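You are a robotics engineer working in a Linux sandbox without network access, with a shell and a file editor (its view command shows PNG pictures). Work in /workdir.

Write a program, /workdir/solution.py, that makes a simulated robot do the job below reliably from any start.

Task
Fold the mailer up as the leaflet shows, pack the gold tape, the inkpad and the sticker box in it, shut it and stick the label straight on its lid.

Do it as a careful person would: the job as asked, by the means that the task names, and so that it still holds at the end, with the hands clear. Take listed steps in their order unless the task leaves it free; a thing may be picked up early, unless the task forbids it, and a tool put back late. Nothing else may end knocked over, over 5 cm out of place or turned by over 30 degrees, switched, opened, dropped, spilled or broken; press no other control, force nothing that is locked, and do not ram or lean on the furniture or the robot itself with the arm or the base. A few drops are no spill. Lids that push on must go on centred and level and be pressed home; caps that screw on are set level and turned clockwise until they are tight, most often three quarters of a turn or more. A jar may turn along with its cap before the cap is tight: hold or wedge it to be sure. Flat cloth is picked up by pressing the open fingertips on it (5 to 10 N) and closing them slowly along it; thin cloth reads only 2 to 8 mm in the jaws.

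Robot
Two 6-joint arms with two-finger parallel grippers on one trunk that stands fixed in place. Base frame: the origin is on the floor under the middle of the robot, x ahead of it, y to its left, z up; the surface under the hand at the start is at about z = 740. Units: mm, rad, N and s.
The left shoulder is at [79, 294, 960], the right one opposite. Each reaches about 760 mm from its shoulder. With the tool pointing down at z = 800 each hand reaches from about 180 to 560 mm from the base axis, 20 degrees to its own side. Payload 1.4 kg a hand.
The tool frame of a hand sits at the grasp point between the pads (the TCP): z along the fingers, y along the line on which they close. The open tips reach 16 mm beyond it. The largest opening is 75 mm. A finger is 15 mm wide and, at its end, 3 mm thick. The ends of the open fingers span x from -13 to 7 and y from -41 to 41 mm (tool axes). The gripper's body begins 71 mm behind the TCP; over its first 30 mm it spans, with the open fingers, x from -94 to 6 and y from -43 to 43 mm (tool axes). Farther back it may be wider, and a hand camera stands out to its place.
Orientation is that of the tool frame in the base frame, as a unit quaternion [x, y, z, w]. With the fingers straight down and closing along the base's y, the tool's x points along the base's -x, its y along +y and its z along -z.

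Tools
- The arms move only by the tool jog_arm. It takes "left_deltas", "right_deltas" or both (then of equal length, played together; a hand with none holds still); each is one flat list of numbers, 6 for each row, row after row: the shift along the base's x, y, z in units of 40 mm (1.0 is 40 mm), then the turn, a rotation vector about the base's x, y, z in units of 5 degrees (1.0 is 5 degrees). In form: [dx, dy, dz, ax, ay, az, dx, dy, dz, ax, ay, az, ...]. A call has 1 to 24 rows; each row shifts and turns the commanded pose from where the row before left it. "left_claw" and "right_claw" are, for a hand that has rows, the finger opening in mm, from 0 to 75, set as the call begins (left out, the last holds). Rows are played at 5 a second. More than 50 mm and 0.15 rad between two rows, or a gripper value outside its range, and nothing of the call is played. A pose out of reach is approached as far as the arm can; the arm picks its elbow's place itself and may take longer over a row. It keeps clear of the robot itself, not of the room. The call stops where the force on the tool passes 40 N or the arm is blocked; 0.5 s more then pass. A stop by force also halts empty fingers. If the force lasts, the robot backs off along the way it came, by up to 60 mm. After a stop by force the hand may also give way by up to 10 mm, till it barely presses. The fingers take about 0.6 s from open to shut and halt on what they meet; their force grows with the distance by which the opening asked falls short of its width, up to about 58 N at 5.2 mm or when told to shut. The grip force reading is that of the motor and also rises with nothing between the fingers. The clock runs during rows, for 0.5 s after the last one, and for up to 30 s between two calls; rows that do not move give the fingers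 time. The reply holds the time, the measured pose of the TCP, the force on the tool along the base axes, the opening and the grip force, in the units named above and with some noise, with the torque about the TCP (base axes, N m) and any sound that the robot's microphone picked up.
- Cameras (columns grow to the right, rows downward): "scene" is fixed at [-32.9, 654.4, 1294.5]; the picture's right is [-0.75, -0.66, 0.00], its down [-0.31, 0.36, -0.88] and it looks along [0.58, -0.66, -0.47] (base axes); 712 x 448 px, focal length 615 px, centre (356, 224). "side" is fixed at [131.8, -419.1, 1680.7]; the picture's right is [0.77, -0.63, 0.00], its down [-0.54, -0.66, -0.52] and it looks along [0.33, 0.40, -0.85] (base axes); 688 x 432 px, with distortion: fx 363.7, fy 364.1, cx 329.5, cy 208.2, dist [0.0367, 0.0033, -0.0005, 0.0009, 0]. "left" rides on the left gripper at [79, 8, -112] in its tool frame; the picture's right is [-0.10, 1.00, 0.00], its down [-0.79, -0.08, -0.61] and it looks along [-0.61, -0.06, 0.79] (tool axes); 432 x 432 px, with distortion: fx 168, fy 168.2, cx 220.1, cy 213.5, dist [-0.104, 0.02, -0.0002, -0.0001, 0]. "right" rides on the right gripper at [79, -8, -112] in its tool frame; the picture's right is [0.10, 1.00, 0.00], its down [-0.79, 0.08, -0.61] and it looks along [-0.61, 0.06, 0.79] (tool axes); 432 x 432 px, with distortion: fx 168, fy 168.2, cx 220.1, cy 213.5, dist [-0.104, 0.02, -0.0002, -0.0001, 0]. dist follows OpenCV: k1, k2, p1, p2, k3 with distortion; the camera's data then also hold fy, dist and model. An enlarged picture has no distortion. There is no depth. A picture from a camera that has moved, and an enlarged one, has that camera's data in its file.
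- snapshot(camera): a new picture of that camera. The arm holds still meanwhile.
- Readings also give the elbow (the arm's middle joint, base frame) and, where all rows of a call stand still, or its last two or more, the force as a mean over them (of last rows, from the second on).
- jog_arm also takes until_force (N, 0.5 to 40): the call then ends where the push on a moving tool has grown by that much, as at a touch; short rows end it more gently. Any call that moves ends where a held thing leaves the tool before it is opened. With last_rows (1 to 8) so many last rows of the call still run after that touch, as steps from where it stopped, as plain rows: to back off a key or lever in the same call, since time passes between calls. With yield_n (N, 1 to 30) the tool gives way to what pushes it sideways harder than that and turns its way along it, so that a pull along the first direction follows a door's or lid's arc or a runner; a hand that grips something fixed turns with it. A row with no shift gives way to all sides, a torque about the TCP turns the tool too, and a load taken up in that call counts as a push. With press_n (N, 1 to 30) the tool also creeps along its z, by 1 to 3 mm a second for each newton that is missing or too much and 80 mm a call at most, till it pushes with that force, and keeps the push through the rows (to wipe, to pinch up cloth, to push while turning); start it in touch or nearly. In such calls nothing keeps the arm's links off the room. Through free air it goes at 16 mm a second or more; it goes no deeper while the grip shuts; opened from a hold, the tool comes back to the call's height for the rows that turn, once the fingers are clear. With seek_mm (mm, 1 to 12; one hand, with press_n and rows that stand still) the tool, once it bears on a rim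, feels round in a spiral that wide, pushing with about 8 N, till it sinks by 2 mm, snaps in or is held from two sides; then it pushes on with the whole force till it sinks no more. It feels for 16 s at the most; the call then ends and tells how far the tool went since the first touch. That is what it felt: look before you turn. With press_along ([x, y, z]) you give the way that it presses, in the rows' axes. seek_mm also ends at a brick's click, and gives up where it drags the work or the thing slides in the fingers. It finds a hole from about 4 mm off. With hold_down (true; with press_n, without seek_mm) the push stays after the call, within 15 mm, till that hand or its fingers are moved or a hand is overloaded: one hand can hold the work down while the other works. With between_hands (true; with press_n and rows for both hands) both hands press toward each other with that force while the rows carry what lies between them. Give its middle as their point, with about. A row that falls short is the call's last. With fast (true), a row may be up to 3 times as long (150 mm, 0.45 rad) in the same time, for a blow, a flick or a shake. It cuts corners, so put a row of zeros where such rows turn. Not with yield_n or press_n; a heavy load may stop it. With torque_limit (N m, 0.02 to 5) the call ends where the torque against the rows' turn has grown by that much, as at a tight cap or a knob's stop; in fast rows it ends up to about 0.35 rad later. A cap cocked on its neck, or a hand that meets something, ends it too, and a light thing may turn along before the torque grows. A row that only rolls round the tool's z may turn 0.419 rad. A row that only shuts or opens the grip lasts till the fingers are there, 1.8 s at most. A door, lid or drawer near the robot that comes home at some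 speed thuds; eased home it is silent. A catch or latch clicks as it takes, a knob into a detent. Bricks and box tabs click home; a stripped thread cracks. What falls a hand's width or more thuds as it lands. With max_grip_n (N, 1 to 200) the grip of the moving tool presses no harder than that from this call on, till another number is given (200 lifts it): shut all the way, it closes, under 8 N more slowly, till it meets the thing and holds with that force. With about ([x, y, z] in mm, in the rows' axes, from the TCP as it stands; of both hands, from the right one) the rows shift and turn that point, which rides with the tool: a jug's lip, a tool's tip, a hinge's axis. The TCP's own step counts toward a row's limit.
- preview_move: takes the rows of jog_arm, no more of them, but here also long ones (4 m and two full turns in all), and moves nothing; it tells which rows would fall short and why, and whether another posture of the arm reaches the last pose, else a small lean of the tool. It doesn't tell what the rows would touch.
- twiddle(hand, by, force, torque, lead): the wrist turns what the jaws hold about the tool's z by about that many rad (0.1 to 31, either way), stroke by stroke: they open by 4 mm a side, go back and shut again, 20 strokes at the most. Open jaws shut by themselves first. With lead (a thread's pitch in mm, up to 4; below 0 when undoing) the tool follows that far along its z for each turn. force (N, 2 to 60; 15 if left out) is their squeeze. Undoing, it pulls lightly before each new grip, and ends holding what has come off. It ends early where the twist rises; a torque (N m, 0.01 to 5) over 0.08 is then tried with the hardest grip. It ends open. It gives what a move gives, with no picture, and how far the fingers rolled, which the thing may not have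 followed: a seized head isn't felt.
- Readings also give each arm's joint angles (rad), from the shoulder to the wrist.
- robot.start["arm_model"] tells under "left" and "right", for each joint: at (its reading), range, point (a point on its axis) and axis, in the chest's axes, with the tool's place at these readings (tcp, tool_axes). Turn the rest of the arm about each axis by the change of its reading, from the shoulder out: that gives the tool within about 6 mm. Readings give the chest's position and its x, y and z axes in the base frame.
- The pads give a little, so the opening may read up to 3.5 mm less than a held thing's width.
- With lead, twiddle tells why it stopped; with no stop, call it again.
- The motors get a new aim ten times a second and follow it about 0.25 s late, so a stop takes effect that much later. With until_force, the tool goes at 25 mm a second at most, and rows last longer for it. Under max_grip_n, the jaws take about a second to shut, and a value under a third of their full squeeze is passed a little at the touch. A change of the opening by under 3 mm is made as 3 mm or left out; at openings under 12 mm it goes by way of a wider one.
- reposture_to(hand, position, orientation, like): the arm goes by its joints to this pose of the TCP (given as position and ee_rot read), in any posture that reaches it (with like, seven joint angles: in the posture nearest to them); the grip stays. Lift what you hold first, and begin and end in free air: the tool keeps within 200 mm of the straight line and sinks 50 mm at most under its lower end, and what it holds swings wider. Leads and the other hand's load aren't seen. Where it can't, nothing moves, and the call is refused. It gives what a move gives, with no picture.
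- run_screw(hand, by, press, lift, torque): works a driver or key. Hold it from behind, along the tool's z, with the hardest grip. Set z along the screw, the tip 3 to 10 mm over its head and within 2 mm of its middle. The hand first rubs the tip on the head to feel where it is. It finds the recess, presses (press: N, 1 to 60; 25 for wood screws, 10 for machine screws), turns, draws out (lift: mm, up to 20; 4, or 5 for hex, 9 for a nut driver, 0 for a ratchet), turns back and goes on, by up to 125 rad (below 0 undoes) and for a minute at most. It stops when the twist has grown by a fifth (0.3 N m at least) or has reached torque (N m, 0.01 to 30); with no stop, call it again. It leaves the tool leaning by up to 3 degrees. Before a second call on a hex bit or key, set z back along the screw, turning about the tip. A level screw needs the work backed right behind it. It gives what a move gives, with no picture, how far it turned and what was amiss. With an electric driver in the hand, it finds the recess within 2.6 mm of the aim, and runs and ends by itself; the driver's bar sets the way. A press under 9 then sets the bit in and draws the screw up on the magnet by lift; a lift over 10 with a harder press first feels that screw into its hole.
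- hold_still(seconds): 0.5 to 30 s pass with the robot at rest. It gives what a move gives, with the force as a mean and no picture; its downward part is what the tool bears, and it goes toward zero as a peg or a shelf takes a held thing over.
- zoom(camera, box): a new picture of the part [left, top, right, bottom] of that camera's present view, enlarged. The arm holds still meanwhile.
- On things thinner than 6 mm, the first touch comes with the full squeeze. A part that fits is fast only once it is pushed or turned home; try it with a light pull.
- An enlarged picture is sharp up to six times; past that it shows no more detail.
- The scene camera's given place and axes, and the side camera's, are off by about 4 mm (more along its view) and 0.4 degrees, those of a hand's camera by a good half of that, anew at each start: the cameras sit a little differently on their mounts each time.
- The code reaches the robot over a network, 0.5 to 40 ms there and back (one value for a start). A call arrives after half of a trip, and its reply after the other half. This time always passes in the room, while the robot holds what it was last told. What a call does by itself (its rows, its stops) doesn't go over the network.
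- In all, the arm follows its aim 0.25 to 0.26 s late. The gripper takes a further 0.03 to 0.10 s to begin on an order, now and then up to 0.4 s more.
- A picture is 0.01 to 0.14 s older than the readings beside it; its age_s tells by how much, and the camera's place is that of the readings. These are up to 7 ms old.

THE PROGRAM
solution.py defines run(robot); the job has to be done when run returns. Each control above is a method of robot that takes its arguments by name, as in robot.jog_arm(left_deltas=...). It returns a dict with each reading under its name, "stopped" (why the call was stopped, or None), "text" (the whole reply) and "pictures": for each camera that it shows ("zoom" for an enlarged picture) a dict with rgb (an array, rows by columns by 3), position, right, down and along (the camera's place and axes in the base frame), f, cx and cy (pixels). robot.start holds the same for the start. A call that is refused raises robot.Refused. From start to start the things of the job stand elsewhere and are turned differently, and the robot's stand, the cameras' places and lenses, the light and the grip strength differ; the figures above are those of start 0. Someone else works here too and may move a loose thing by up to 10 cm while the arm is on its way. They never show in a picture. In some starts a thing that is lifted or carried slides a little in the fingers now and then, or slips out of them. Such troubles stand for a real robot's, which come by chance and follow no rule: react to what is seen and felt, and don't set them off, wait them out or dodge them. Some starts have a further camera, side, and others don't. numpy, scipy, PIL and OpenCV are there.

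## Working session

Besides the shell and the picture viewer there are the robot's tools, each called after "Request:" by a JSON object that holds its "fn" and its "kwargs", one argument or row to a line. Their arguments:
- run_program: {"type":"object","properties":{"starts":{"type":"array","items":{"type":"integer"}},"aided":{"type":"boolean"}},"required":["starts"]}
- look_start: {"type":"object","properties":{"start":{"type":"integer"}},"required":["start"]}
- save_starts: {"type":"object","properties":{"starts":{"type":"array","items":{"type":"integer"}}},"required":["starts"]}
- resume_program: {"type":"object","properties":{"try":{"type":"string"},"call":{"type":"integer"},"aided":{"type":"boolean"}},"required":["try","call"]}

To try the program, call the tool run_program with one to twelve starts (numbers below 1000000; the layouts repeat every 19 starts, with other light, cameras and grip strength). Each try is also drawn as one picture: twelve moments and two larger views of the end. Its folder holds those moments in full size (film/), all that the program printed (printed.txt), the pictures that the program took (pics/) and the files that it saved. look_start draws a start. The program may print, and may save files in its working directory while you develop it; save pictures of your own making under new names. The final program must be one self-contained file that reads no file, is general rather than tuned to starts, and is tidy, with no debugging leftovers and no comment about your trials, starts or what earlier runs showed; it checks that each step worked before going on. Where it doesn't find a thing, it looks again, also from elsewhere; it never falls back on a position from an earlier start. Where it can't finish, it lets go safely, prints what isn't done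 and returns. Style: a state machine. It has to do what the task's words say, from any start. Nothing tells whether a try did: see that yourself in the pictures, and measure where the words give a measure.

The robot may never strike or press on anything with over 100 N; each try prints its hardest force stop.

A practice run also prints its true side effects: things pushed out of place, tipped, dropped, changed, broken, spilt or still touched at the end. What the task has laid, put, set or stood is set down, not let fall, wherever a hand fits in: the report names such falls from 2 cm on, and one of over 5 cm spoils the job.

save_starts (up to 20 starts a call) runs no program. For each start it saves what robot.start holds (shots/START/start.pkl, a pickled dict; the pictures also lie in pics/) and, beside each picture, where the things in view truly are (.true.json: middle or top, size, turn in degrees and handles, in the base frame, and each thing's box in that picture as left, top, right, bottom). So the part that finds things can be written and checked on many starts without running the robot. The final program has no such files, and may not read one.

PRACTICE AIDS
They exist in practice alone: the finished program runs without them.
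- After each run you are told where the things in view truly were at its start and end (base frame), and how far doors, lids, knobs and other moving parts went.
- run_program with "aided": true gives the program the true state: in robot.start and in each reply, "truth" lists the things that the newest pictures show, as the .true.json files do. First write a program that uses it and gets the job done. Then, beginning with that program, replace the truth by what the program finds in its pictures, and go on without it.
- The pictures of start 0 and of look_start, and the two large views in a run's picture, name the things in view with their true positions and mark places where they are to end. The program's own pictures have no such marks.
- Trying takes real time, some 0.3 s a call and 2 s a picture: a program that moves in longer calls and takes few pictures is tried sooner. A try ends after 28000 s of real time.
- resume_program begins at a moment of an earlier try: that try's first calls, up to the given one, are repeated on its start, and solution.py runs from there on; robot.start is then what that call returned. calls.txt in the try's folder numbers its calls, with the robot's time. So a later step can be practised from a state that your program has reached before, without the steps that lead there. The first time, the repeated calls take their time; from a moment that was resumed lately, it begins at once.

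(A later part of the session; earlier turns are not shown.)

```bash
cd /workdir && cat src/e_room.py src/f_skill.py
```

```text
# ---------------------------------------------------------------- room to move in

def lattice(*spans):
    """All points of a grid, each axis given as (from, to, count)."""
    return np.stack(np.meshgrid(*[np.linspace(*span) for span in spans]), -1).reshape(-1, len(spans))


def skin(corners, pitch):
    """Points all over a solid that is made of stacked rectangles."""
    points = []
    for a, b in zip(corners.reshape(-1, 4, 3), corners.reshape(-1, 4, 3)[1:]):
        for level in np.linspace(a, b, int(abs(b - a).max() / pitch) + 2):
            for i, j in ((0, 1), (1, 3), (3, 2), (2, 0)):
                points += list(np.linspace(level[i], level[j], int(abs(level[j] - level[i]).max() / pitch) + 1, False))
    return vec(*points)


def cloud_of(name):
    low, high = PANELS[name].outline.min(0), PANELS[name].outline.max(0)
    grid = lattice(*[(a, b, int((b - a) / 8) + 2) for a, b in zip(low, high)], (CARD / 2, CARD / 2, 1))
    corners = np.c_[PANELS[name].outline, np.full(len(PANELS[name].outline), CARD / 2)]
    return np.vstack([RIMS[name][0], corners, grid[PANELS[name].covers(grid)]])


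SKINS = [skin(corners, pitch) for (_, corners), pitch in zip(BODY + 2 * FINGER, [22] * 4 + [7, 12, 18] * 2)]
CLOUDS = {name: cloud_of(name) for name in PANELS}
FINGERTIPS = (4, 5, 7, 8, 10)
Key = namedtuple("Key", "frame width push angles", defaults=(np.zeros(3), None))
Plan = namedtuple("Plan", "arm keys shapes merit")


@lru_cache(64)
def card_cloud(base, angles):
    frames = panel_frames(np.frombuffer(base).reshape(4, 4), dict(angles))
    return {name: carry(frames[name], CLOUDS[name]) for name in PANELS}


def around(*spans):
    """Options and their costs, cheapest first. Each span is (liked value, step, steps down, steps up)."""
    counts = lattice(*[(-down, up, down + up + 1) for _, _, down, up in spans])
    costs = 0.35 * (abs(counts) ** 1.4).sum(1)
    liked, steps = vec(*spans).T[:2]
    return [(costs[k], liked + steps * counts[k]) for k in np.argsort(costs, kind="stable")]


class Shape:
    """The space that an arm takes up in one posture."""

    def __init__(self, arm, q, width):
        self.hand, axes, joints = arm.linkage(q + arm.error(q, 0))
        self.solids = arm.solids(self.hand, width)
        self.skin = np.vstack([carry(t, points) for (t, _, _), points in zip(self.solids, SKINS)])
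        self.stem = self.skin[carry(inverse(self.hand), self.skin)[:, 2] < -20]
        for t, planes, corners in arm.cargo:
            self.solids.append((self.hand @ t, planes, corners))
            self.skin = np.vstack([self.skin, carry(self.hand @ t, skin(corners, 15))])
        wrist = carry(self.hand, [-44, 0, -182])
        elbow = joints[2] + 45 * cross(unit(joints[3] - joints[2]), axes[2])
        self.balls = np.vstack([np.linspace(elbow, joints[3], 7), wrist + np.outer([0, 35, 70], arm.side * axes[4])])

    def distance(self, points, skip=()):
        """About how far the nearest of some points is from the arm; below zero inside it."""
        least = np.linalg.norm(points[::4, None] - self.balls, axis=2).min() - 42
        local = carry(inverse(self.hand), points)
        points = points[(abs(local - [10, 0, -105]) < [150, 110, 155]).all(1)]
        for k, (t, planes, _) in enumerate(self.solids):
            if k not in skip and len(points):
                planes = planes @ inverse(t)
                least = min(least, (planes[:, :3] @ points.T + planes[:, 3:]).max(0).min())
        return min(least, 45)

    def apart(self, other):
        links = np.linalg.norm(self.balls[:, None] - other.balls, axis=2).min() - 84
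        return min(self.distance(other.skin), other.distance(self.skin), links) - 12


class Block:
    """A box that the arms keep away from."""

    def __init__(self, place, size, margin):
        self.frame, self.half, self.margin = place, vec(*size) / 2, margin

    def solid(self):
        x, y, z = self.half
        return hull((-z, -x, x, -y, y), (z, -x, x, -y, y))

    def distances(self, points):
        beyond = abs(carry(inverse(self.frame), points)) - self.half
        return np.linalg.norm(np.maximum(beyond, 0), axis=-1) + np.minimum(beyond.max(-1), 0)


class Room:
    """Tells how much room a posture leaves, and finds clear ways."""

    def __init__(self, rig, mailer):
        self.rig, self.mailer, self.random, self.hasty = rig, mailer, np.random.default_rng(0), False
        self.blocks = {"trunk": Block(frame([-60, 0, 435]), (400, 1000, 870), 10)}
        for arm in rig.arms:
            self.blocks[arm.name + " shoulder"] = Block(frame(arm.points[0]), (90, 90, 120), 10)

    def card(self, angles=None):
        """Points all over each panel, with some creases at other angles than now."""
        angles = {**self.mailer.angles(), **(angles or {})}
        return card_cloud(self.mailer.frame.tobytes(), tuple(angles.items()))

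    def gaps(self, shape, card, touch=(), others=()):
        """The room to spare toward each thing. The fingers may meet the things named in touch."""
        gaps = {}
        for name, block in self.blocks.items():
            points = shape.stem if name in touch else shape.skin
            gaps[name] = min(block.distances(points).min(), block.distances(shape.balls[2:]).min() - 40) - block.margin
        spared = [points for name, points in card.items() if name not in touch]
        touched = [points for name, points in card.items() if name in touch]
        if spared:
            gaps["card"] = shape.distance(np.vstack(spared))
        if touched:
            gaps["work"] = shape.distance(np.vstack(touched), FINGERTIPS)
        if others:
            gaps["other arm"] = min(map(shape.apart, others))
        return gaps

    def other(self, arm):
        other = self.rig.other(arm)
        return [Shape(other, other.aim, other.claw)] + [Shape(other, other.sent, other.claw)] * int(other.push.any())

    def spare(self, arm, keys, touch=(), others=(), floor=-np.inf):
        """The least room along some key poses, and the arm's shapes there. Gives up below a floor."""
        q, least, shapes = None, np.inf, []
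        number = -1  #DEV
        for key in keys:
            number += 1  #DEV
            q = arm.solve(key.frame, q)
            if q is None:
                self.tight = "reach", number  #DEV
                return -np.inf, []
            shapes.append(Shape(arm, q, key.width))
            pushed = q + arm.strain(q, key.push)
            gaps = self.gaps(shapes[-1], self.card(key.angles), touch, others)
            gaps["joints"] = 100 * (min(arm.room(q), arm.room(pushed) + 0.06) - 0.1)
            if np.linalg.norm(key.push) > 2:
                shapes.append(Shape(arm, pushed, key.width))
                gaps["aim"] = min(map(shapes[-1].apart, others), default=np.inf)
            if min(gaps.values()) < least: self.tight = min(gaps, key=gaps.get), number  #DEV
            least = min(least, *gaps.values())
            if least <= floor:
                break
        return least, shapes

    def choose(self, arm, keys_for, options, touch=(), others=(), enough=8):
        """Of options in the order of their cost, the one that best combines low cost with room."""
        best, choice = -16, None
        for cost, option in options[:7 if self.hasty else 200]:
            if enough - cost <= best:
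                break
            keys = keys_for(*option)
            room, shapes = self.spare(arm, keys, touch, others, best + cost)
            if min(room, enough) - cost > best and room > -6:
                best, choice = min(room, enough) - cost, Plan(arm, keys, shapes, room - cost)
                said = option, room, self.tight  #DEV
        if choice is None:
            if self.hasty: raise Trouble("hasty")  #DEV
            r = [(round(self.spare(arm, keys_for(*o), touch, others)[0], 0), self.tight, o.tolist()) for _, o in options[:150]]; log("no plan", r[0], max(r))  #DEV
            raise Trouble("the %s hand has no room for this" % arm.name)
        if (DRY or said[1] < 1) and not self.hasty: log("plan", keys_for.__qualname__.split(".")[1], arm.name[0], said[0], "room %.0f" % said[1], *said[2])  #DEV
        return choice

    def lies_free(self):
        """The room between the card and the other things, and between its floor and the board's edge."""
        card, board = self.card(), self.blocks["board"]
        inside = (board.half - abs(carry(inverse(board.frame), card["floor"])))[:, :2].min()
        points = np.vstack(list(card.values()))
        return min(inside, *(block.distances(points).min() - block.margin for name, block in self.blocks.items()
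                             if name not in ("board", "table")))

    def best_place(self, plan_works, places):
        """Of some places that the mailer can slide to, the one that best suits some pieces of work."""
        now, least, best, choice = self.mailer.belief["place"].copy(), min(self.lies_free(), 8), -np.inf, None
        for cost, place in places:
            if 6 - cost <= best:
                break
            try:
                self.hasty = True
                for share in (1, 0.7, 0.4):
                    with self.mailer.supposing({"place": now + share * (place - now)}):
                        if self.lies_free() < least:
                            raise Trouble("something is in the way")
                with self.mailer.supposing({"place": place}):
                    merit = min(6, *(work.merit for work in plan_works())) - cost
                if merit > best:
                    best, choice = merit, place
            except Trouble:
                continue
            finally:
                self.hasty = False
        log("place", choice, "%.1f" % best)  #DEV
        return now if choice is None else choice

    def way(self, arm, q, width, extra=0):
        """Postures along a clear way from the arm's last aim to another one. It may be tight only near its ends."""
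        card, other = self.card(), self.other(arm)
        ends = [Shape(arm, posture, width) for posture in (arm.aim, q)]
        rooms = [self.gaps(end, card, (), other) for end in ends]

        def clear(posture):
            shape = Shape(arm, posture, width)
            grown = [0.2 * max(gap(shape.hand, end.hand)[0] - 25, 0) - 1.5 for end in ends]
            return all(room >= min(10 + extra, rooms[0][name] + grown[0], rooms[1][name] + grown[1])
                       for name, room in self.gaps(shape, card, (), other).items())

        def line(a, b):
            hands = [arm.chain(a + (b - a) * share)[0] for share in (0, 0.5, 1)]
            distance, angle = np.add(gap(*hands[:2]), gap(*hands[1:]))
            postures = list(np.linspace(a, b, int(distance / 14 + angle / 0.14) + 2)[1:-1])
            return postures[2::4] + postures[::4] + postures[1::2]

        for attempt in range(160):
            stops = []
            scatter = self.random.uniform(-1, 1, 3) * np.clip(8 * (attempt - 4), 0, 120)
            for end, seed in zip(ends, (arm.aim, q)) if attempt else ():
                back, up = [12 * attempt] * 2 if attempt < 9 else self.random.uniform(0, 110, 2)
                spin = self.random.uniform(-1, 1, 3) * np.clip(0.02 * (attempt - 20), 0, 0.4)
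                stops.append(arm.solve(shifted(end.hand @ frame(-back * Z, turn(spin)), up * Z + scatter), seed))
            if any(stop is None or not clear(stop) for stop in stops):
                continue
            stops = [arm.aim, *stops, q]
            if all(clear(posture) for a, b in zip(stops, stops[1:]) for posture in line(a, b)):
                return stops
        raise Trouble("the %s hand has no clear way" % arm.name)

    def paced(self, arm, stops, width, speed):
        """Joint rows along a way. The joints trail unequally, so the rows are short where there is little room."""
        def length(a, b):
            parts = arm.levers(a) * (b - a)[:, None]
            return max(np.linalg.norm(parts.sum(0)), 1.5 * np.linalg.norm(parts[3:].sum(0)), 240 * abs(b - a).max())

        card, other = self.card(), self.other(arm)
        postures = np.vstack([np.linspace(a, b, int(length(a, b) / 15) + 1, False) for a, b in zip(stops, stops[1:])] + stops[-1:])
        rooms = [min(self.gaps(Shape(arm, posture, width), card, (), other).values()) for posture in postures]
        times = np.cumsum([0] + [length(a, b) / np.clip(5.5 * min(rooms[k:k + 5]), 45, speed) + 1e-6
                                 for k, (a, b) in enumerate(zip(postures, postures[1:]))])
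        ticks = np.linspace(0, times[-1], int(5 * times[-1]) + 2)
        return list(np.transpose([np.interp(ticks, times, joint) for joint in postures.T]))

    def travel(self, arm, target, claw=None, speed=220, extra=0):
        """Brings the fingertips through free air to a frame."""
        q, claw = arm.solve(target), arm.claw if claw is None else claw
        if q is None:
            raise Trouble("the %s hand cannot reach %s" % (arm.name, target[:3, 3].round()))
        before, *during = (min(self.gaps(Shape(arm, arm.aim, width), self.card()).values())
                           for width in np.linspace(arm.claw, claw, 4))
        at_once = min(during) >= min(before - 1, 5)
        width = claw if at_once else arm.claw
        rows = [arm.aim] * int(at_once * abs(claw - arm.claw) / 25) + self.paced(arm, self.way(arm, q, width, extra), width, speed)
        rows[-1:-1] = [q + share * (rows[-2] - q) for share in (0.4, 0.12)]
        late = 0 if at_once else len(rows) // 2
        if late:
            self.rig.play({arm: rows[:late + 1]}, None, 0, {arm: np.zeros(3)})
        self.rig.play({arm: rows[late:]}, {arm: claw}, 1, {arm: np.zeros(3)})
        self.rig.learn_drag(arm)


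# ---------------------------------------------------------------- handling the card

FLAT_ON_BOARD = ("board", "floor", "back", "lid", "left outer", "right outer")
LIMIT = 140                     # degrees to which a crease can be bent


def pointing(yaw=0, lean=(0, 0)):
    """Tool axes: straight down, turned by yaw, then leant so that the wrist goes toward x and y. In degrees."""
    return turn(vec(-lean[1], lean[0], 0) * DEG) @ turn(Z * yaw * DEG) @ DOWN


class Hands:
    """The ways in which the hands hold, lift and bend the card."""

    def __init__(self, robot):
        self.robot, self.belief = robot, Belief()
        self.rig = Rig(robot, self.belief)
        self.left, self.right = self.rig.arms
        self.mailer = Mailer(self.belief, 752.0)
        self.room = Room(self.rig, self.mailer)
        self.fixed = {name: View(self.rig, name, picture) for name, picture in robot.start["pictures"].items()}

    def pose(self, arm, point, yaw=0, back=0, out=0, tip=(0, 0, 0), pitch=0):
        """The hand frame that puts a spot of the fingers at a point of the mailer's frame.

        All is given as for the left hand and mirrored for the right one."""
        flip = vec(1, arm.side, 1)
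        axes = turn(pitch * DEG * Y) @ pointing(arm.side * yaw, (-back, arm.side * out))
        return self.mailer.frame @ frame(flip * point, axes) @ frame(-flip * tip)

    def spot(self, arm, name, angles, x, y, z=CARD / 2):
        """Where in the mailer's frame a spot of a panel is at some angles, as for the left hand."""
        flip = vec(1, arm.side, 1)
        return flip * carry(panel_frames(np.eye(4), {**self.mailer.angles(), **angles})[name], flip * [x, y, z])

    def toward(self, arm, way):
        return self.mailer.frame[:3, :3] @ (vec(1, arm.side, 1) * way)

    def view(self, camera, box=None):
        reply = self.robot.snapshot(camera=camera) if box is None else self.robot.zoom(camera=camera, box=[float(b) for b in box])
        return View(self.rig, camera, next(iter(reply["pictures"].values())))

    def close_up(self, camera, point, radius):
        """An enlarged picture of a place."""
        whole = self.fixed[camera]
        whole.take_up()
        half = min(whole.focal[0] * radius / np.linalg.norm(point - whole.eye) / whole.size[0], 0.5) * whole.size
        middle = np.clip(whole.project(point), half, whole.size - half)
        return self.view(camera, np.r_[middle - half, middle + half])

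    def look(self, *arms, slid=1.0, scene=True):
        """Updates the mailer, which may have slid so far, from the cameras of some hands and from the scene camera."""
        views = [self.close_up("scene", carry(self.mailer.frame, [30, 0, 60]), 290)] if scene else []
        views += [self.view(arm.name) for arm in arms]
        self.before(views)  #DEV
        share = self.mailer.track(views, slid)
        self.report(views, share)  #DEV
        return share

    def follow(self, plan, keys, speed=50, rest=0, **options):
        for width, group in groupby(keys, lambda key: key.width):
            self.rig.glide(plan.arm, [(key.frame, key.push) for key in group], speed, width, rest, **options)
        self.W(plan.arm, 1)  #DEV

    def reach(self, plan):
        self.room.travel(plan.arm, plan.keys[0].frame, plan.keys[0].width)

    def let_go(self, arm):
        if arm.push.any():
            self.rig.press(arm, np.zeros(3), rows=2)
            self.rig.move(arm, shifted(arm.goal() @ frame(-12 * Z), 8 * Z))

    def stand_by(self, arm):
        """Takes a hand aside, to where its camera sees the mailer."""
        def keys_for(x, y, z, yaw):
            return [Key(self.pose(arm, vec(x, y, z), yaw, 0, 5), arm.claw)]

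        self.let_go(arm)
        options = around((-50, 40, 2, 2), (200, 30, 1, 2), (140, 30, 1, 1), (-25, 20, 2, 1))
        self.reach(self.room.choose(arm, keys_for, options, others=self.room.other(arm), enough=20))

    def hold(self, works, width, force, options):
        """Presses the card on the board with the hand that some pieces of work leave free."""
        arm = self.rig.other(works[0].arm)
        states = [key.angles for work in works for key in work.keys[::-2] if key.angles]

        def keys_for(x, y, yaw, tilt):
            t = self.pose(arm, vec(x, y, CARD + 6 * abs(np.sin(tilt * DEG))), yaw) @ frame(axes=turn(-tilt * DEG * Y))
            return [Key(shifted(t @ frame(-12 * Z), 14 * Z), width), Key(t, width, -force * Z)] + [
                Key(t, width, angles=angles) for angles in states]

        self.let_go(arm)
        plan = self.room.choose(arm, keys_for, options, FLAT_ON_BOARD, sum((work.shapes for work in works), []))
        self.reach(plan)
        self.rig.move(arm, shifted(plan.keys[1].frame, 4 * Z), speed=80)
        self.rig.settle(arm, within=2.5, tries=2)
        self.rig.move(arm, shifted(plan.keys[1].frame, -1.5 * Z), speed=20)
        self.rig.press(arm, -force * Z)
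        self.W(arm, 1)  #DEV

    def plan_flick(self, arm, hinge, edge, outward, upto, lift, lean=17, squeeze=5):
        """Raises a cut edge off the board with the pad of one finger, turning it round a crease."""
        outward, width = vec(*outward, 0), 30
        pivot = vec(*edge, 0) + outward * (outward @ (PANELS[hinge].pivot * [1, arm.side, 1] - vec(*edge, 0)))
        radius = np.linalg.norm(vec(*edge, 0) - pivot)

        def keys_for(lean, tilt):
            back, out = (lean * outward + tilt * cross(outward, Z))[:2] * [-1, 1]

            def key(beyond, height, angle=0, push=np.zeros(3)):
                spoke = outward * np.cos(angle * DEG) + Z * np.sin(angle * DEG)
                t = self.pose(arm, pivot + (radius + beyond) * spoke + height * Z, -90 * abs(outward[0]), back, out)
                t = t @ frame(-np.sign(t[:3, 1] @ self.toward(arm, outward)) * width / 2 * Y)
                return Key(shifted(t, 6 * abs(t[2, 0]) * Z), width, self.toward(arm, push), {hinge: angle})

            keys = [key(4.5, 7), key(3.5, -1.5), key(-2, -1.5, 0, -2 * Z - 1.5 * outward),
                    key(-2, -1.5, 0, -4 * Z - squeeze * outward)]
            for a in np.r_[vec(3, 8, 13) / radius / DEG, np.linspace(20 / radius / DEG, upto, 4)]:
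                spoke, tangent = (outward * np.cos(b * DEG) + Z * np.sin(b * DEG) for b in (a, a + 90))
                keys.append(key(-2, 0, a, min(0.06 * radius * a * DEG, lift) * tangent - squeeze * (1 - a / 170) * spoke))
            return keys + [key(12 + radius * (1 / np.cos(upto * DEG) - 1) / 2, 0, upto)._replace(angles=None)]

        touch = ("board", "front", arm.name + " inner")
        return self.room.choose(arm, keys_for, around((lean, 3, 1, 1), (0, 4, 1, 1)), touch)

    def flick(self, *what):
        """A first small lift leaves the edge a little off the board, so that the pad then gets a sure hold."""
        for attempt in range(5):
            plan = self.plan_flick(*what, lean=17 if attempt % 2 else 11)
            arm, keys = plan.arm, plan.keys
            self.reach(plan)
            self.rig.settle(arm, within=1.2, tries=3)
            self.follow(plan, keys[1:2], 20)
            self.follow(plan, keys[2:4] + keys[3:4], 15)
            for key in keys[4:-1] if attempt else keys[4:6]:
                self.follow(plan, [key], 40 if attempt else 15, 1)
                if gap(arm.hand(), arm.goal())[0] > 9:
                    break
            else:
                if attempt:
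                    self.S("flicked", arm)  #DEV
                    return self.follow(plan, keys[-1:], 100, 1)
            self.rig.move(arm, shifted(arm.goal(), 3 * Z - 2 * keys[3].push * [1, 1, 0]), push=np.zeros(3))
        raise Trouble("the card's edge slips off the finger")

    def against(self, t, width, name, angles):
        """Shifts a hand frame till its fingers just touch the outer face of a panel. Also gives the spot touched."""
        panel = panel_frames(self.mailer.frame, {**self.mailer.angles(), **angles})[name]
        shifts, spots = [], []
        for k, (part, planes, corners) in enumerate(Arm.solids(inverse(panel) @ t, width)):
            if k in FINGERTIPS and (width < 10 or part[2, 1] < 0):
                planes = planes @ inverse(part)
                rate = planes[:, 2] + 1e-9
                reach = (CLOUDS[name] @ planes[:, :3].T + planes[:, 3]) / rate
                leave = np.where(rate < 0, reach, np.inf).min(1)
                enter = np.where(rate > 0, reach, -np.inf).max(1)
                tips = carry(part, corners[corners[:, 2] == 0])
                shifts += [*enter[enter < leave], *-tips[:, 2]]
                spots += [*CLOUDS[name][enter < leave], *tips]
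        return shifted(t, min(shifts) * panel[:3, 2]), spots[np.argmin(shifts)]

    def plan_bend(self, arm, hinge, spot, moment, stances, others=(), touch=()):
        """A sweep of the closed fingers that bends a crease to its limit, pushing at a spot of its panel's outer face."""
        start, spot, crease = self.mailer.angle(hinge), vec(spot[0], arm.side * spot[1], 0), PANELS[hinge]

        def keys_for(*option):
            keys = []
            for angle in np.linspace(start, LIMIT, int((LIMIT - start) / 18) + 2):
                panel = panel_frames(self.mailer.frame, {**self.mailer.angles(), hinge: angle})[hinge]
                stance = [np.interp(angle, np.linspace(0, LIMIT, len(row)), row) for row in zip(*stances)]
                t = frame(carry(panel, spot), self.pose(arm, spot, *vec(*stance) + option)[:3, :3])
                t, touched = self.against(t, 0, hinge, {hinge: angle})
                lever = max(np.linalg.norm(cross(crease.axis, touched - crease.pivot)), 12)
                inward = unit(cross(panel[:3, :3] @ crease.axis, panel[:3, 2]))
                push = (panel[:3, 2] + 0.25 * inward) * moment / lever * min(1, (angle - start) / (9 + 0.55 * start))
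                keys.append(Key(t, 0, push, {hinge: angle}))
                if angle == start:
                    keys.insert(0, Key(shifted(t, -10 * panel[:3, 2]), 0, angles={hinge: angle}))
            return keys

        return self.room.choose(arm, keys_for, around((0, 12, 2, 2), (0, 5, 2, 2), (0, 6, 2, 2)), (hinge, *touch), others, 4)

    def swung(self, hinge, a, b):
        """The angle from one hand frame to another round a crease, in degrees."""
        panel, local = PANELS[hinge], inverse(self.mailer.frames()[hinge])
        a, b = (cross(panel.axis, carry(local, t[:3, 3]) - panel.pivot) for t in (a, b))
        return np.arctan2(cross(a, b) @ panel.axis, a @ b) / DEG

    def bend(self, plan, hinge, aim, most, seconds=8):
        """Sweeps a panel over to an angle, holds it there for the crease to take a set, and eases it back."""
        arm, keys = plan.arm, plan.keys
        self.follow(plan, keys[1:], 35, 2)
        for force in np.linspace(np.linalg.norm(keys[-1].push), most, 7)[1:]:
            if LIMIT + self.swung(hinge, keys[-1].frame, arm.hand()) > aim:
                self.rig.press(arm, keys[-1].push, 1)
                break
            self.rig.press(arm, force * unit(keys[-1].push), 1, 2)
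            if self.LOUD: self.W(arm, 1); self.S("F %.1f reached %.0f" % (force, LIMIT + self.swung(hinge, keys[-1].frame, arm.hand())), arm)  #DEV
        self.rig.hear(self.robot.hold_still(seconds=seconds))
        reached = LIMIT + self.swung(hinge, keys[-1].frame, arm.hand())
        self.S("bent %.0f F %.1f" % (reached, np.linalg.norm(arm.push)), arm)  #DEV
        back = [key._replace(push=key.push * np.clip((key.angles[hinge] - 85) / 60, 0, 1))
                for key in keys[::-1] if key.angles[hinge] > 52]
        self.follow(plan, back, 90)
        self.mailer.expect(hinge, 0.63 * (reached - 9), 5)
        return reached
```

```bash
cd /workdir && cat src/g_job.py src/h_finish.py
```

```text
# ---------------------------------------------------------------- the job

HOLD = 12                       # N with which the mailer is held down by its front wall


def strip_of(arm):
    return [arm.name + " " + part for part in ("outer", "top", "inner")]


def ears_of(arm):
    return [arm.name + " " + part for part in ("front ear", "back ear")]


class Folding(Hands):
    """The steps that make a box of the blank."""

    def front_key(self, arm, y, out, angle, tilt=0, push=(0, 0, 0), width=CARD):
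        """The hand astride the front wall, with the wall and the floor at some angles."""
        angles = {"front": angle, "floor": tilt}
        t = self.pose(arm, self.spot(arm, "front", angles, -83, y), -90, 0, out, pitch=angle + tilt - 90)
        return Key(t, width, self.toward(arm, push), angles)

    def plan_hoist(self, arm, tilt):
        """Takes the front wall's raised edge and lifts the floor upright by it."""
        def keys_for(y, out, angle):
            aside = max(0, 51 * np.sin((angle - tilt) * DEG) - 31) * arm.side
            t = self.front_key(arm, y, out, angle - tilt, tilt).frame
            keys = [Key(t @ frame([0, -aside, 10 - back]), 75, angles={"floor": tilt}) for back in (40, 0)]
            for share in np.linspace(0, 1, 7):
                up = 3 + share * 79
                push = 4 * (share > 0) * vec(np.sin(up * DEG), 0, np.cos(up * DEG))
                keys.append(self.front_key(arm, y, out, angle + share * (95 - angle) - up, up, push, 0))
            return keys

        return self.room.choose(arm, keys_for, around((45, 12, 1, 2), (25, 6, 2, 2), (62, 5, 1, 3)), ("front",))

    def raise_front(self, arm):
        flick = arm, "floor", (-102.3, 50), (-1, 0), 45, 1.6
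        works = [self.plan_flick(*flick), self.plan_hoist(arm, 12)]
        self.hold(works, 70, 20, around((103, 4, 1, 2), (15, 15, 2, 3), (-90, 10, 2, 2), (31, 6, 2, 2)))
        self.reach(works[0])
        self.look(arm, scene=False)
        self.flick(*flick)
        self.mailer.expect("floor", 13, 6)
        self.look(arm, scene=False)

    def raise_front2(self, arm):
        plan = self.plan_hoist(arm, self.mailer.angle("floor"))
        self.reach(plan)
        self.follow(plan, plan.keys[1:2], 60)
        self.follow(plan, plan.keys[2:3], 15, 2)
        self.follow(plan, plan.keys[3:], 70, 1)
        self.robot.hold_still(seconds=5)
        self.follow(plan, [key._replace(push=0 * Z) for key in plan.keys[-2:4:-1]], 90)
        other = self.rig.other(arm)
        self.stand_by(other)
        keys = [self.front_key(arm, 45, 25, a, t, (-1 * (t <= 0), 0, -3 * (t <= 0)), 0) for a, t in ((45, 34), (66, 14), (85, 0), (100, -1), (112, -1))]
        self.follow(plan, keys, 70, 1)
        self.mailer.expect("floor", 0, 1)
        self.mailer.expect("back", 48, 8)
        self.mailer.expect("front", 106, 4)
        self.belief.loosen("lid", 3)
        self.look(other, arm, slid=10)
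        self.mark('gripped')  #DEV

    def release_front(self, arm, angle):
        """Eases the front wall back to where it rests and lets it go."""
        self.rig.move(arm, self.front_key(arm, 45, 25, angle).frame, speed=60, push=np.zeros(3))
        self.rig.grip(arm, 40)
        self.rig.move(arm, arm.goal() @ frame(-55 * Z))
        self.mailer.expect("front", angle - 5, 8)

    def plan_back(self, arm, cranks=4):
        """Sweeps the lid upright by its wing, grips that and cranks the back wall over."""
        start = self.mailer.angle("back")

        def keys_for(out, x, most):
            def key(angle, width, push=(0, 0, 0), away=0):
                cock = max(0, 92 - angle)
                point = self.spot(arm, "back", {"back": angle}, x, 100)
                t = self.pose(arm, point, -90, 0, out, pitch=90 - angle - cock)
                aside = (196 - x) * np.sin(cock * DEG) - width / 2 + away if width else 0
                return Key(t @ frame(arm.side * aside * Y), width, self.toward(arm, push), {"back": min(angle, LIMIT)})

            keys = [key(start, 75, away=10)] + [key(a, 75) for a in np.linspace(start, 92, 4)] + [key(92, 0)]
            keys.insert(0, keys[0]._replace(frame=shifted(keys[0].frame, self.toward(arm, (0, 45, 15)))))
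            return keys + [key(a, 0, (-1, 0, -4)) for a in np.linspace(105, most, cranks)]

        return self.room.choose(arm, keys_for, around((30, 5, 1, 4), (172, 10, 2, 0), (143, 7, 3, 0)), ("lid", "flap", arm.name + " wing"), enough=4)

    def set_front(self, arm):
        def plan_push():
            return self.plan_bend(arm, "front", (-83, 30), 230, [(-45, 15, 33)])

        plan = plan_push()
        self.reach(plan)
        self.hold([plan], 26, 22, around((24, 4, 1, 1), (15, 12, 2, 3), (-90, 15, 1, 3), (37, 6, 2, 1)))
        self.look(arm, scene=False)
        plan = plan_push()
        self.reach(plan)
        self.bend(plan, "front", 150, 12)
        self.rig.move(arm, arm.goal() @ frame(-40 * Z))
        self.look(arm, slid=3)
        self.mark('front')  #DEV

    def set_back(self, arm):
        plan, other = self.plan_back(arm), self.rig.other(arm)
        self.reach(plan)
        self.hold([Plan(arm, plan.keys[:7], plan.shapes[:7], 0)], 30, 20,
                  around((-5, 5, 1, 1), (35, 12, 2, 3), (-90, 15, 1, 1), (31, 6, 2, 1)))
        self.follow(plan, plan.keys[1:6], 70, 1)
        self.follow(plan, plan.keys[6:7], 45, 2)
        self.let_go(other)
        self.mailer.expect("back", 92, 4)
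        self.stand_by(other)
        self.follow(plan, plan.keys[7:], 70, 1)
        self.S('cranked')  #DEV
        self.robot.hold_still(seconds=8)
        self.follow(plan, [key._replace(push=0.5 * key.push) for key in plan.keys[-2:6:-1]], 50)
        self.rig.grip(arm, 75, 6)
        self.rig.move(arm, arm.goal() @ frame(-70 * Z))
        self.mailer.expect("back", 82, 8)
        self.belief.loosen("lid", 5)
        self.look(other, arm, slid=10)
        self.mark('back')  #DEV

    def take_along(self, arm, keys_for, options, touch, plan_works):
        """Grips the card so as to leave room for some pieces of work, slides it to a place for them and holds it down."""
        now = self.mailer.frame
        place = self.room.best_place(plan_works, around((405, 25, 4, 3), (20, 30, 4, 6), (0, 12, 1, 1)))
        with self.mailer.supposing({"place": place}):
            plan = self.room.choose(arm, keys_for, options, touch, sum((work.shapes for work in plan_works()), []), enough=5)
            keys = [key._replace(frame=now @ inverse(self.mailer.frame) @ key.frame) for key in plan.keys[:3]]
        self.reach(plan._replace(keys=keys))
        self.follow(plan, keys[1:2], 60)
        self.follow(plan, keys[2:], 60, 3)
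        if arm.width < 1:
            raise Trouble("the card is not in the jaws")
        self.follow(plan, plan.keys[2:3], 50)
        self.follow(plan, [plan.keys[3]._replace(push=-2 * Z)], 15)
        self.rig.press(arm, plan.keys[3].push)
        self.belief.reset("place", place, [2, 2, 1])
        return plan

    def grip_front(self, arm, plan_works):
        angle, held = self.mailer.angle("front"), 91 if self.latched else 84

        def keys_for(y, out):
            key = self.front_key(arm, y, out, angle, width=36)
            return [key._replace(frame=key.frame @ frame(-45 * Z)), key, key._replace(width=0),
                    self.front_key(arm, y, out, held, 0, (0, 0, -HOLD), 0),
                    self.front_key(arm, y, out, held - 8, 8 if self.latched else 11, (0, 0, 1), 0)]

        plan = self.take_along(arm, keys_for, around((50, 8, 2, 2), (25, 5, 3, 2)), ("front",), plan_works)
        self.mailer.expect("front", min(held, 90), 2)
        return plan

    def ungrip(self, arm, width=36, away=55):
        if arm.push.any():
            self.rig.press(arm, np.zeros(3), rows=2)
        self.rig.grip(arm, width)
        self.rig.move(arm, arm.goal() @ frame(-away * Z))

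    def plan_ear(self, arm, which):
        name = "%s %s ear" % (arm.name, which)
        if which == "front":
            return self.plan_bend(arm, name, (-75, 119), 55, [(-5, 3, 31), (52, 5, 32), (58, 4, 31)])
        return self.plan_bend(arm, name, (74, 120), 55, [(21, 3, 36), (50, 12, 35), (72, 17, 34), (60, 30, 39)])

    def fold_ear(self, arm, which):
        plan = self.plan_ear(arm, which)
        self.reach(plan)
        self.bend(plan, "%s %s ear" % (arm.name, which), 140, 5)
        self.rig.move(arm, arm.goal() @ frame(-45 * Z))

    def side_key(self, arm, x, back, y, z, width, out=0, push=(0, 0, 0), angles=(90, 90, 90)):
        """The hand at a side wall, its jaws closing across that."""
        t = self.pose(arm, vec(x, y, z), 0, 0, out) @ frame(axes=turn(-back * DEG * Y))
        return Key(t, width, self.toward(arm, push), dict(zip(strip_of(arm), angles)))

    def plan_sweep(self, arm):
        """Gets under a side strip and sweeps it up and over the ears."""
        strip = strip_of(arm)

        def keys_for(x, first, back):
            keys = [self.side_key(arm, x, first, y, z, 0, 44, angles=(a, 0, 0)) for y, z, a in ((214, 16, 0), (208, 4, 0), (186, 4, 6))]
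            for a, b, out, width in ((15, 0, 44, 0), (30, 0, 41, 0), (50, 0, 34, 0), (70, 0, 25, 0), (90, 0, 17, 0),
                                     (91, 22, 14, 28), (91, 46, 14, 56), (91, 70, 17, 56), (91, 92, 20, 56)):
                angles = dict(zip(strip, (a, b, 0)))
                _, y, z = self.spot(arm, strip[2], angles, x, 176, 0)
                way = min(a + 1.3 * b, 175) * DEG
                key = self.side_key(arm, x, np.interp(a, (15, 90), (first, back)), y, z, width, out,
                                    (2.3 if b else 1.3) * vec(0, -np.sin(way), np.cos(way)), (a, b, 0))
                keys.append(key._replace(frame=self.against(key.frame, 0, strip[2], angles)[0] @ frame(arm.side * width / 2 * Y)))
            return keys + [self.side_key(arm, x, back, 74, 44, 40, 19, (0, -0.5, -2.5), (90, 80, 20)),
                           self.side_key(arm, x, back, 82, 40, 22, 12, (0, 0, -4), (90, 80, 45))]

        return self.room.choose(arm, keys_for, around((-14, 6, 2, 1), (12, 7, 1, 2), (24, 4, 2, 3)), ("board", *strip, *ears_of(arm)), enough=5)

    def plan_latch(self, arm):
        """Pushes the inner wall down with the open fingers, pinches it home and rocks its tab into the slot."""
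        def keys_for(x, back):
            keys = [self.side_key(arm, x, back, *rest) for rest in (
                (82, 41, 22, 12, (0, 0, -4), (90, 88, 35)), (83, 30, 22, 5, (0, 0, -4), (90, 90, 55)),
                (80, 12, 30, 0, (0, 0, -1), (90, 90, 62)), (87.6, 13, 0))]
            corner = carry(self.mailer.frame, [0, arm.side * 90, 52])
            return keys + [keys[-1]._replace(frame=about(corner, self.toward(arm, X) * arm.side * rock * DEG) @ keys[-1].frame,
                                             push=-10 * Z) for rock in (0, 10, 21)]

        return self.room.choose(arm, keys_for, around((-14, 6, 2, 1), (24, 4, 2, 3)),
                                ("board", "floor", *strip_of(arm), *ears_of(arm)), enough=3)

    def seat(self, arm):
        """Presses on top of a side wall, so that its tab goes all the way in."""
        def keys_for(x, out, back):
            return [Key(self.pose(arm, vec(x, 87, z), -90, back, out), 24, -push * Z) for z, push in ((68, 0), (55, 1), (52, 16))]

        plan = self.room.choose(arm, keys_for, around((-8, 6, 2, 1), (0, 5, 1, 2), (0, 4, 0, 2)), (*strip_of(arm), *ears_of(arm)),
                                self.room.other(arm), enough=5)
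        self.reach(plan)
        self.rig.settle(arm, within=1.5, tries=2)
        self.follow(plan, plan.keys[1:2], 25)
        self.follow(plan, plan.keys[2:], 4, 5)
        self.S('seated', arm)  #DEV
        self.let_go(arm)

    def fold_ears(self, arm):
        def plan_works():
            works = [self.plan_ear(arm, "back"), self.plan_ear(arm, "front")]
            with self.mailer.supposing(dict.fromkeys(ears_of(arm), 88)):
                return works + [self.plan_sweep(arm)]

        other = self.rig.other(arm)
        self.holder = self.grip_front(other, plan_works)
        self.reach(self.plan_ear(arm, "back"))
        self.look(arm, other, slid=4)
        self.fold_ear(arm, "back")
        self.fold_ear(arm, "front")
        self.belief.loosen("back", 8)
        self.look(arm, other, slid=5)
        views = [self.close_up(arm.name, carry(self.mailer.frame, [0, arm.side * 95, 35]), 75)]
        self.before(views)  #DEV
        for name in ears_of(arm):
            angle, merit = self.mailer.gauge(views, name, 0, 120)
            self.mailer.expect(name, angle, 3)
            log(name, angle, '%.2f' % merit, (100 * self.mailer.merits[::3]).round())  #DEV
        self.mark(arm.name + '_ears')  #DEV

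    def roll(self, arm):
        other, holder = self.rig.other(arm), self.holder
        plan = self.plan_sweep(arm)
        self.reach(plan)
        self.follow(holder, holder.keys[4:], 30, 1)
        self.follow(plan, plan.keys[1:3], 30)
        self.S('under', arm)  #DEV
        self.follow(holder, [holder.keys[3]._replace(push=0 * Z)], 30)
        self.rig.press(other, -HOLD * Z)
        self.mailer.expect(arm.name + " outer", 5, 3)
        self.look(other, slid=4)
        plan = self.plan_sweep(arm)
        self.follow(plan, plan.keys[3:8], 50)
        self.follow(plan, plan.keys[8:12], 35, 1)
        self.S('astride', arm)  #DEV
        self.follow(plan, plan.keys[12:13], 20, 1)
        self.S('D', arm)  #DEV
        self.follow(plan, plan.keys[13:], 20, 12)
        self.S('E', arm)  #DEV
        for name, angle, spread in zip(strip_of(arm), (89, 92 if self.latched else 70, 40), (3, 8, 14)):
            self.mailer.expect(name, angle, spread)
        for name in ears_of(arm):
            self.mailer.expect(name, 90, 0.5)
        self.ungrip(other)
        self.look(other, slid=6)
        upright = self.mailer.angle("back") > 86
        if upright:
            self.stand_by(other)
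        else:
            prop = self.plan_back(other, 0)
            self.reach(prop)
            self.follow(prop, prop.keys[1:6], 70)
            self.follow(prop, prop.keys[6:7], 45, 2)
            self.mailer.expect("back", 90, 3)
            self.belief.loosen("lid", 2)
            self.look(arm, slid=4)
        self.upright = upright
        self.mark(arm.name + '_swept')  #DEV

    def latch(self, arm):
        other, upright = self.rig.other(arm), self.upright
        plan, clicks = self.plan_latch(arm), self.rig.clicks
        self.follow(plan, plan.keys[:2], 20, 8)
        self.S('forked', arm)  #DEV
        if gap(arm.hand(), arm.goal())[0] > 14:
            raise Trouble("the inner wall does not go down")
        self.follow(plan, plan.keys[2:3], 30)
        self.follow(plan, plan.keys[3:4], 20, 3)
        self.S('pinched', arm)  #DEV
        self.follow(plan, plan.keys[4:], 35, 2, max_grip_n=22)
        self.S('rocked', arm)  #DEV
        self.rig.press(arm, np.zeros(3), rest=1)
        self.rig.grip(arm, 50, max_grip_n=200)
        self.rig.move(arm, arm.goal() @ frame(-10 * Z), shifted(plan.keys[3].frame @ frame(-55 * Z), 10 * Z), speed=70)
        for name, angle in zip((*strip_of(arm), "front", "back"), (89.5, 88, 92, 88, 88)):
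            self.mailer.expect(name, angle, 1.5)
        self.look(arm, slid=5)
        self.seat(arm)
        if not upright:
            self.ungrip(other, 60, 60)
        self.stand_by(arm)
        self.look(arm, other, slid=10)
        if self.rig.clicks == clicks:
            raise Trouble("the tab has not clicked")
        self.latched.append(arm.name)
        self.mark(arm.name + '_rolled')  #DEV


# ---------------------------------------------------------------- packing, shutting and labelling

GOODS = {"gold tape": 40, "inkpad": 34, "sticker box": 44}      # their widths
GOODS_HEIGHT = 16


class Job(Folding):
    """The steps that fill the box, shut it and label it."""

    @staticmethod
    def round_thing(foot, yaw, lean):
        """The hand frame with level jaws round a low thing that stands at a point."""
        t = frame(foot, turn(yaw * DEG * Z) @ pointing(0, (-lean, 0)))
        return shifted(t @ frame(-6 * X), 3 * Z) @ frame((9 - lean / 12) * vec(np.cos(lean * DEG), 0, -np.sin(lean * DEG)))

    def plan_pick(self, arm, name):
        """Gives a plan to grip one of the goods, and how far the hand leans in it."""
        thing = self.room.blocks[name]
        foot = carry(thing.frame, -GOODS_HEIGHT / 2 * Z)
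        ahead = np.arctan2(*(foot - arm.points[0])[1::-1]) / DEG
        square = name != "gold tape"

        def keys_for(yaw, lean, width):
            t = self.round_thing(foot, yaw, lean)
            return [Key(shifted(t, 28 * Z), width), Key(t, width), Key(shifted(t, 68 * Z), GOODS[name])]

        yaws = ahead + wrapped(heading(thing.frame) / DEG - ahead, 10) + np.arange(-90, 61, 10)
        askew = abs(wrapped(yaws - heading(thing.frame) / DEG, 90)) * square
        options = [(off / 7 + abs(yaw - ahead + 20) / 60 + abs(lean - 18) / 12 + (28 - spare) / 6, (yaw, lean, GOODS[name] + spare))
                   for yaw, off in zip(yaws, askew) if off < 35 for lean in (0, 10, 18, 24, 30, 35, 39, 43) for spare in (28, 18)]
        plan = self.room.choose(arm, keys_for, sorted(options), (name, "board"), self.room.other(arm), 5)
        return plan, np.arccos(-plan.keys[0].frame[2, 2]) / DEG

    def plan_lay(self, arm, name, lean, slot):
        def keys_for(x, y, yaw):
            t = self.round_thing(carry(self.mailer.frame, [x, y, CARD - 1]), yaw + heading(self.mailer.frame) / DEG, lean)
            return [Key(shifted(t, up * Z), GOODS[name] + 9) for up in (66, 40, 20, 0)]

        return self.room.choose(arm, keys_for, around((-2, 4, 2, 1), (slot, 3, 3, 3), (-90, 8, 2, 3)),
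                                ("floor", "board", *GOODS), self.room.other(arm), 4)

    def share_out(self, arm):
        """Lines the goods up across the box; what the hand must lean most for goes farthest from its side."""
        order = sorted(GOODS, key=lambda name: -self.plan_pick(arm, name)[1])
        edges = np.cumsum([-69] + [GOODS[name] + 6.5 for name in order])
        self.slots = dict(zip(order, (edges[1:] + edges[:-1]) / 2))

    def pack(self, arm, name):
        self.reach(self.plan_pick(arm, name)[0])
        self.locate(name, arm)
        plan, lean = self.plan_pick(arm, name)
        self.reach(plan)
        self.rig.settle(arm, within=2, tries=2)
        self.follow(plan, plan.keys[1:2], 40, 1)
        self.rig.grip(arm, 0, 7, max_grip_n=14)
        self.rig.move(arm, plan.keys[2].frame, speed=80)
        thing = self.room.blocks.pop(name)
        arm.cargo = [(inverse(plan.keys[1].frame) @ thing.frame, *thing.solid())]
        log(name, 'lean %.0f' % lean, 'width', arm.width)  #DEV
        self.room.travel(arm, self.plan_lay(arm, name, lean, self.slots[name]).keys[0].frame, speed=150)
        self.look(arm, slid=3)
        plan = self.plan_lay(arm, name, lean, self.slots[name])
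        self.rig.move(arm, plan.keys[0].frame, speed=40)
        self.rig.settle(arm, within=1.5, tries=2)
        self.rig.move(arm, plan.keys[-1].frame, speed=45, rest=1)
        self.W(arm, 1)  #DEV
        thing.frame = arm.hand() @ arm.cargo.pop()[0]
        self.room.blocks[name] = thing
        self.rig.grip(arm, min(arm.width + 10, 75), max_grip_n=200)
        self.rig.move(arm, plan.keys[0].frame, speed=60)
        self.locate(name, arm)
        log('laid', carry(inverse(self.mailer.frame), self.room.blocks[name].frame[:3, 3]), self.slots[name])  #DEV

    def grip_wing(self, arm, plan_works):
        """Holds the lid upright by a flat wing with the hand that some pieces of work leave free."""
        def keys_for(x, y, out):
            t = self.pose(arm, self.spot(arm, "lid", {}, x, y), -90, 0, out,
                          pitch=90 - self.mailer.angle("back") - self.mailer.angle("lid"))
            return [Key(t @ frame(-60 * Z), 40), Key(t, 40), Key(t, 0), Key(t, 0, -8 * Z)]

        self.take_along(arm, keys_for, around((160, 8, 2, 1), (88, 6, 1, 2), (50, 6, 3, 2)), ("lid", arm.name + " wing"), plan_works)

    def ridge_key(self, arm, y, out, back, x, z, width, push, angles):
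        """The hand over the flap's crease, its jaws closing across that."""
        return Key(self.pose(arm, vec(x, y, z), -90, 0, out, pitch=-back), width, self.toward(arm, push), angles)

    def plan_flap(self, arm):
        """Sweeps the flap over with one open finger and pinches it against the lid."""
        ridge_x, _, ridge_z = self.spot(arm, "lid", {}, 202.3, 0)

        def keys_for(y, out, back):
            keys = []
            for angle in (0, 0, 15, 35, 55, 75, 95, 115):
                x, _, z = self.spot(arm, "flap", {"flap": angle}, 235, y, 0)
                push = 5.5 * min(angle / 15, 1) * vec(-np.cos(angle * DEG), 0, -np.sin(angle * DEG))
                key = self.ridge_key(arm, y, out, back, x, z, 56, push, {"flap": angle})
                t = self.against(key.frame, 0, "flap", key.angles)[0]
                keys.append(key._replace(frame=t @ frame(arm.side * (28 if keys else 38) * Y)))
            return keys + [self.ridge_key(arm, y, out, back, ridge_x + x, ridge_z + z, width, push, {"flap": angle})
                           for x, z, width, push, angle in ((-2, -28, 44, (3, 0, -4), 135), (-2, -28, 0, (0, 0, 0), 170))]

        return self.room.choose(arm, keys_for, around((35, 8, 2, 2), (25, 5, 2, 3), (0, 4, 0, 3)), ("flap", "lid"), enough=5)

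    def fold_flap(self, arm):
        other = self.rig.other(arm)
        self.stand_by(arm)
        self.grip_wing(other, lambda: [self.plan_flap(arm)])
        self.look(arm, other, slid=4)
        plan = self.plan_flap(arm)
        self.reach(plan)
        self.follow(plan, plan.keys[1:5], 35, 1)
        self.S('55', arm)  #DEV
        self.follow(plan, plan.keys[5:8], 35, 1)
        self.S('115', arm)  #DEV
        self.follow(plan, plan.keys[8:9], 25, 1)
        self.S('135', arm)  #DEV
        self.follow(plan, plan.keys[9:], 25, 6, max_grip_n=25)
        self.S('pinched', arm)  #DEV
        self.robot.hold_still(seconds=12)
        self.S('held', arm)  #DEV
        self.rig.grip(arm, 75, max_grip_n=200)
        self.rig.move(arm, arm.goal() @ frame(-55 * Z), speed=40)
        self.S('off', arm)  #DEV
        self.ungrip(other, 40, 60)
        self.mailer.expect("flap", 104, 8)
        self.belief.loosen("lid", 5)
        self.look(arm, other, slid=6)
        self.mark('flap')  #DEV
```

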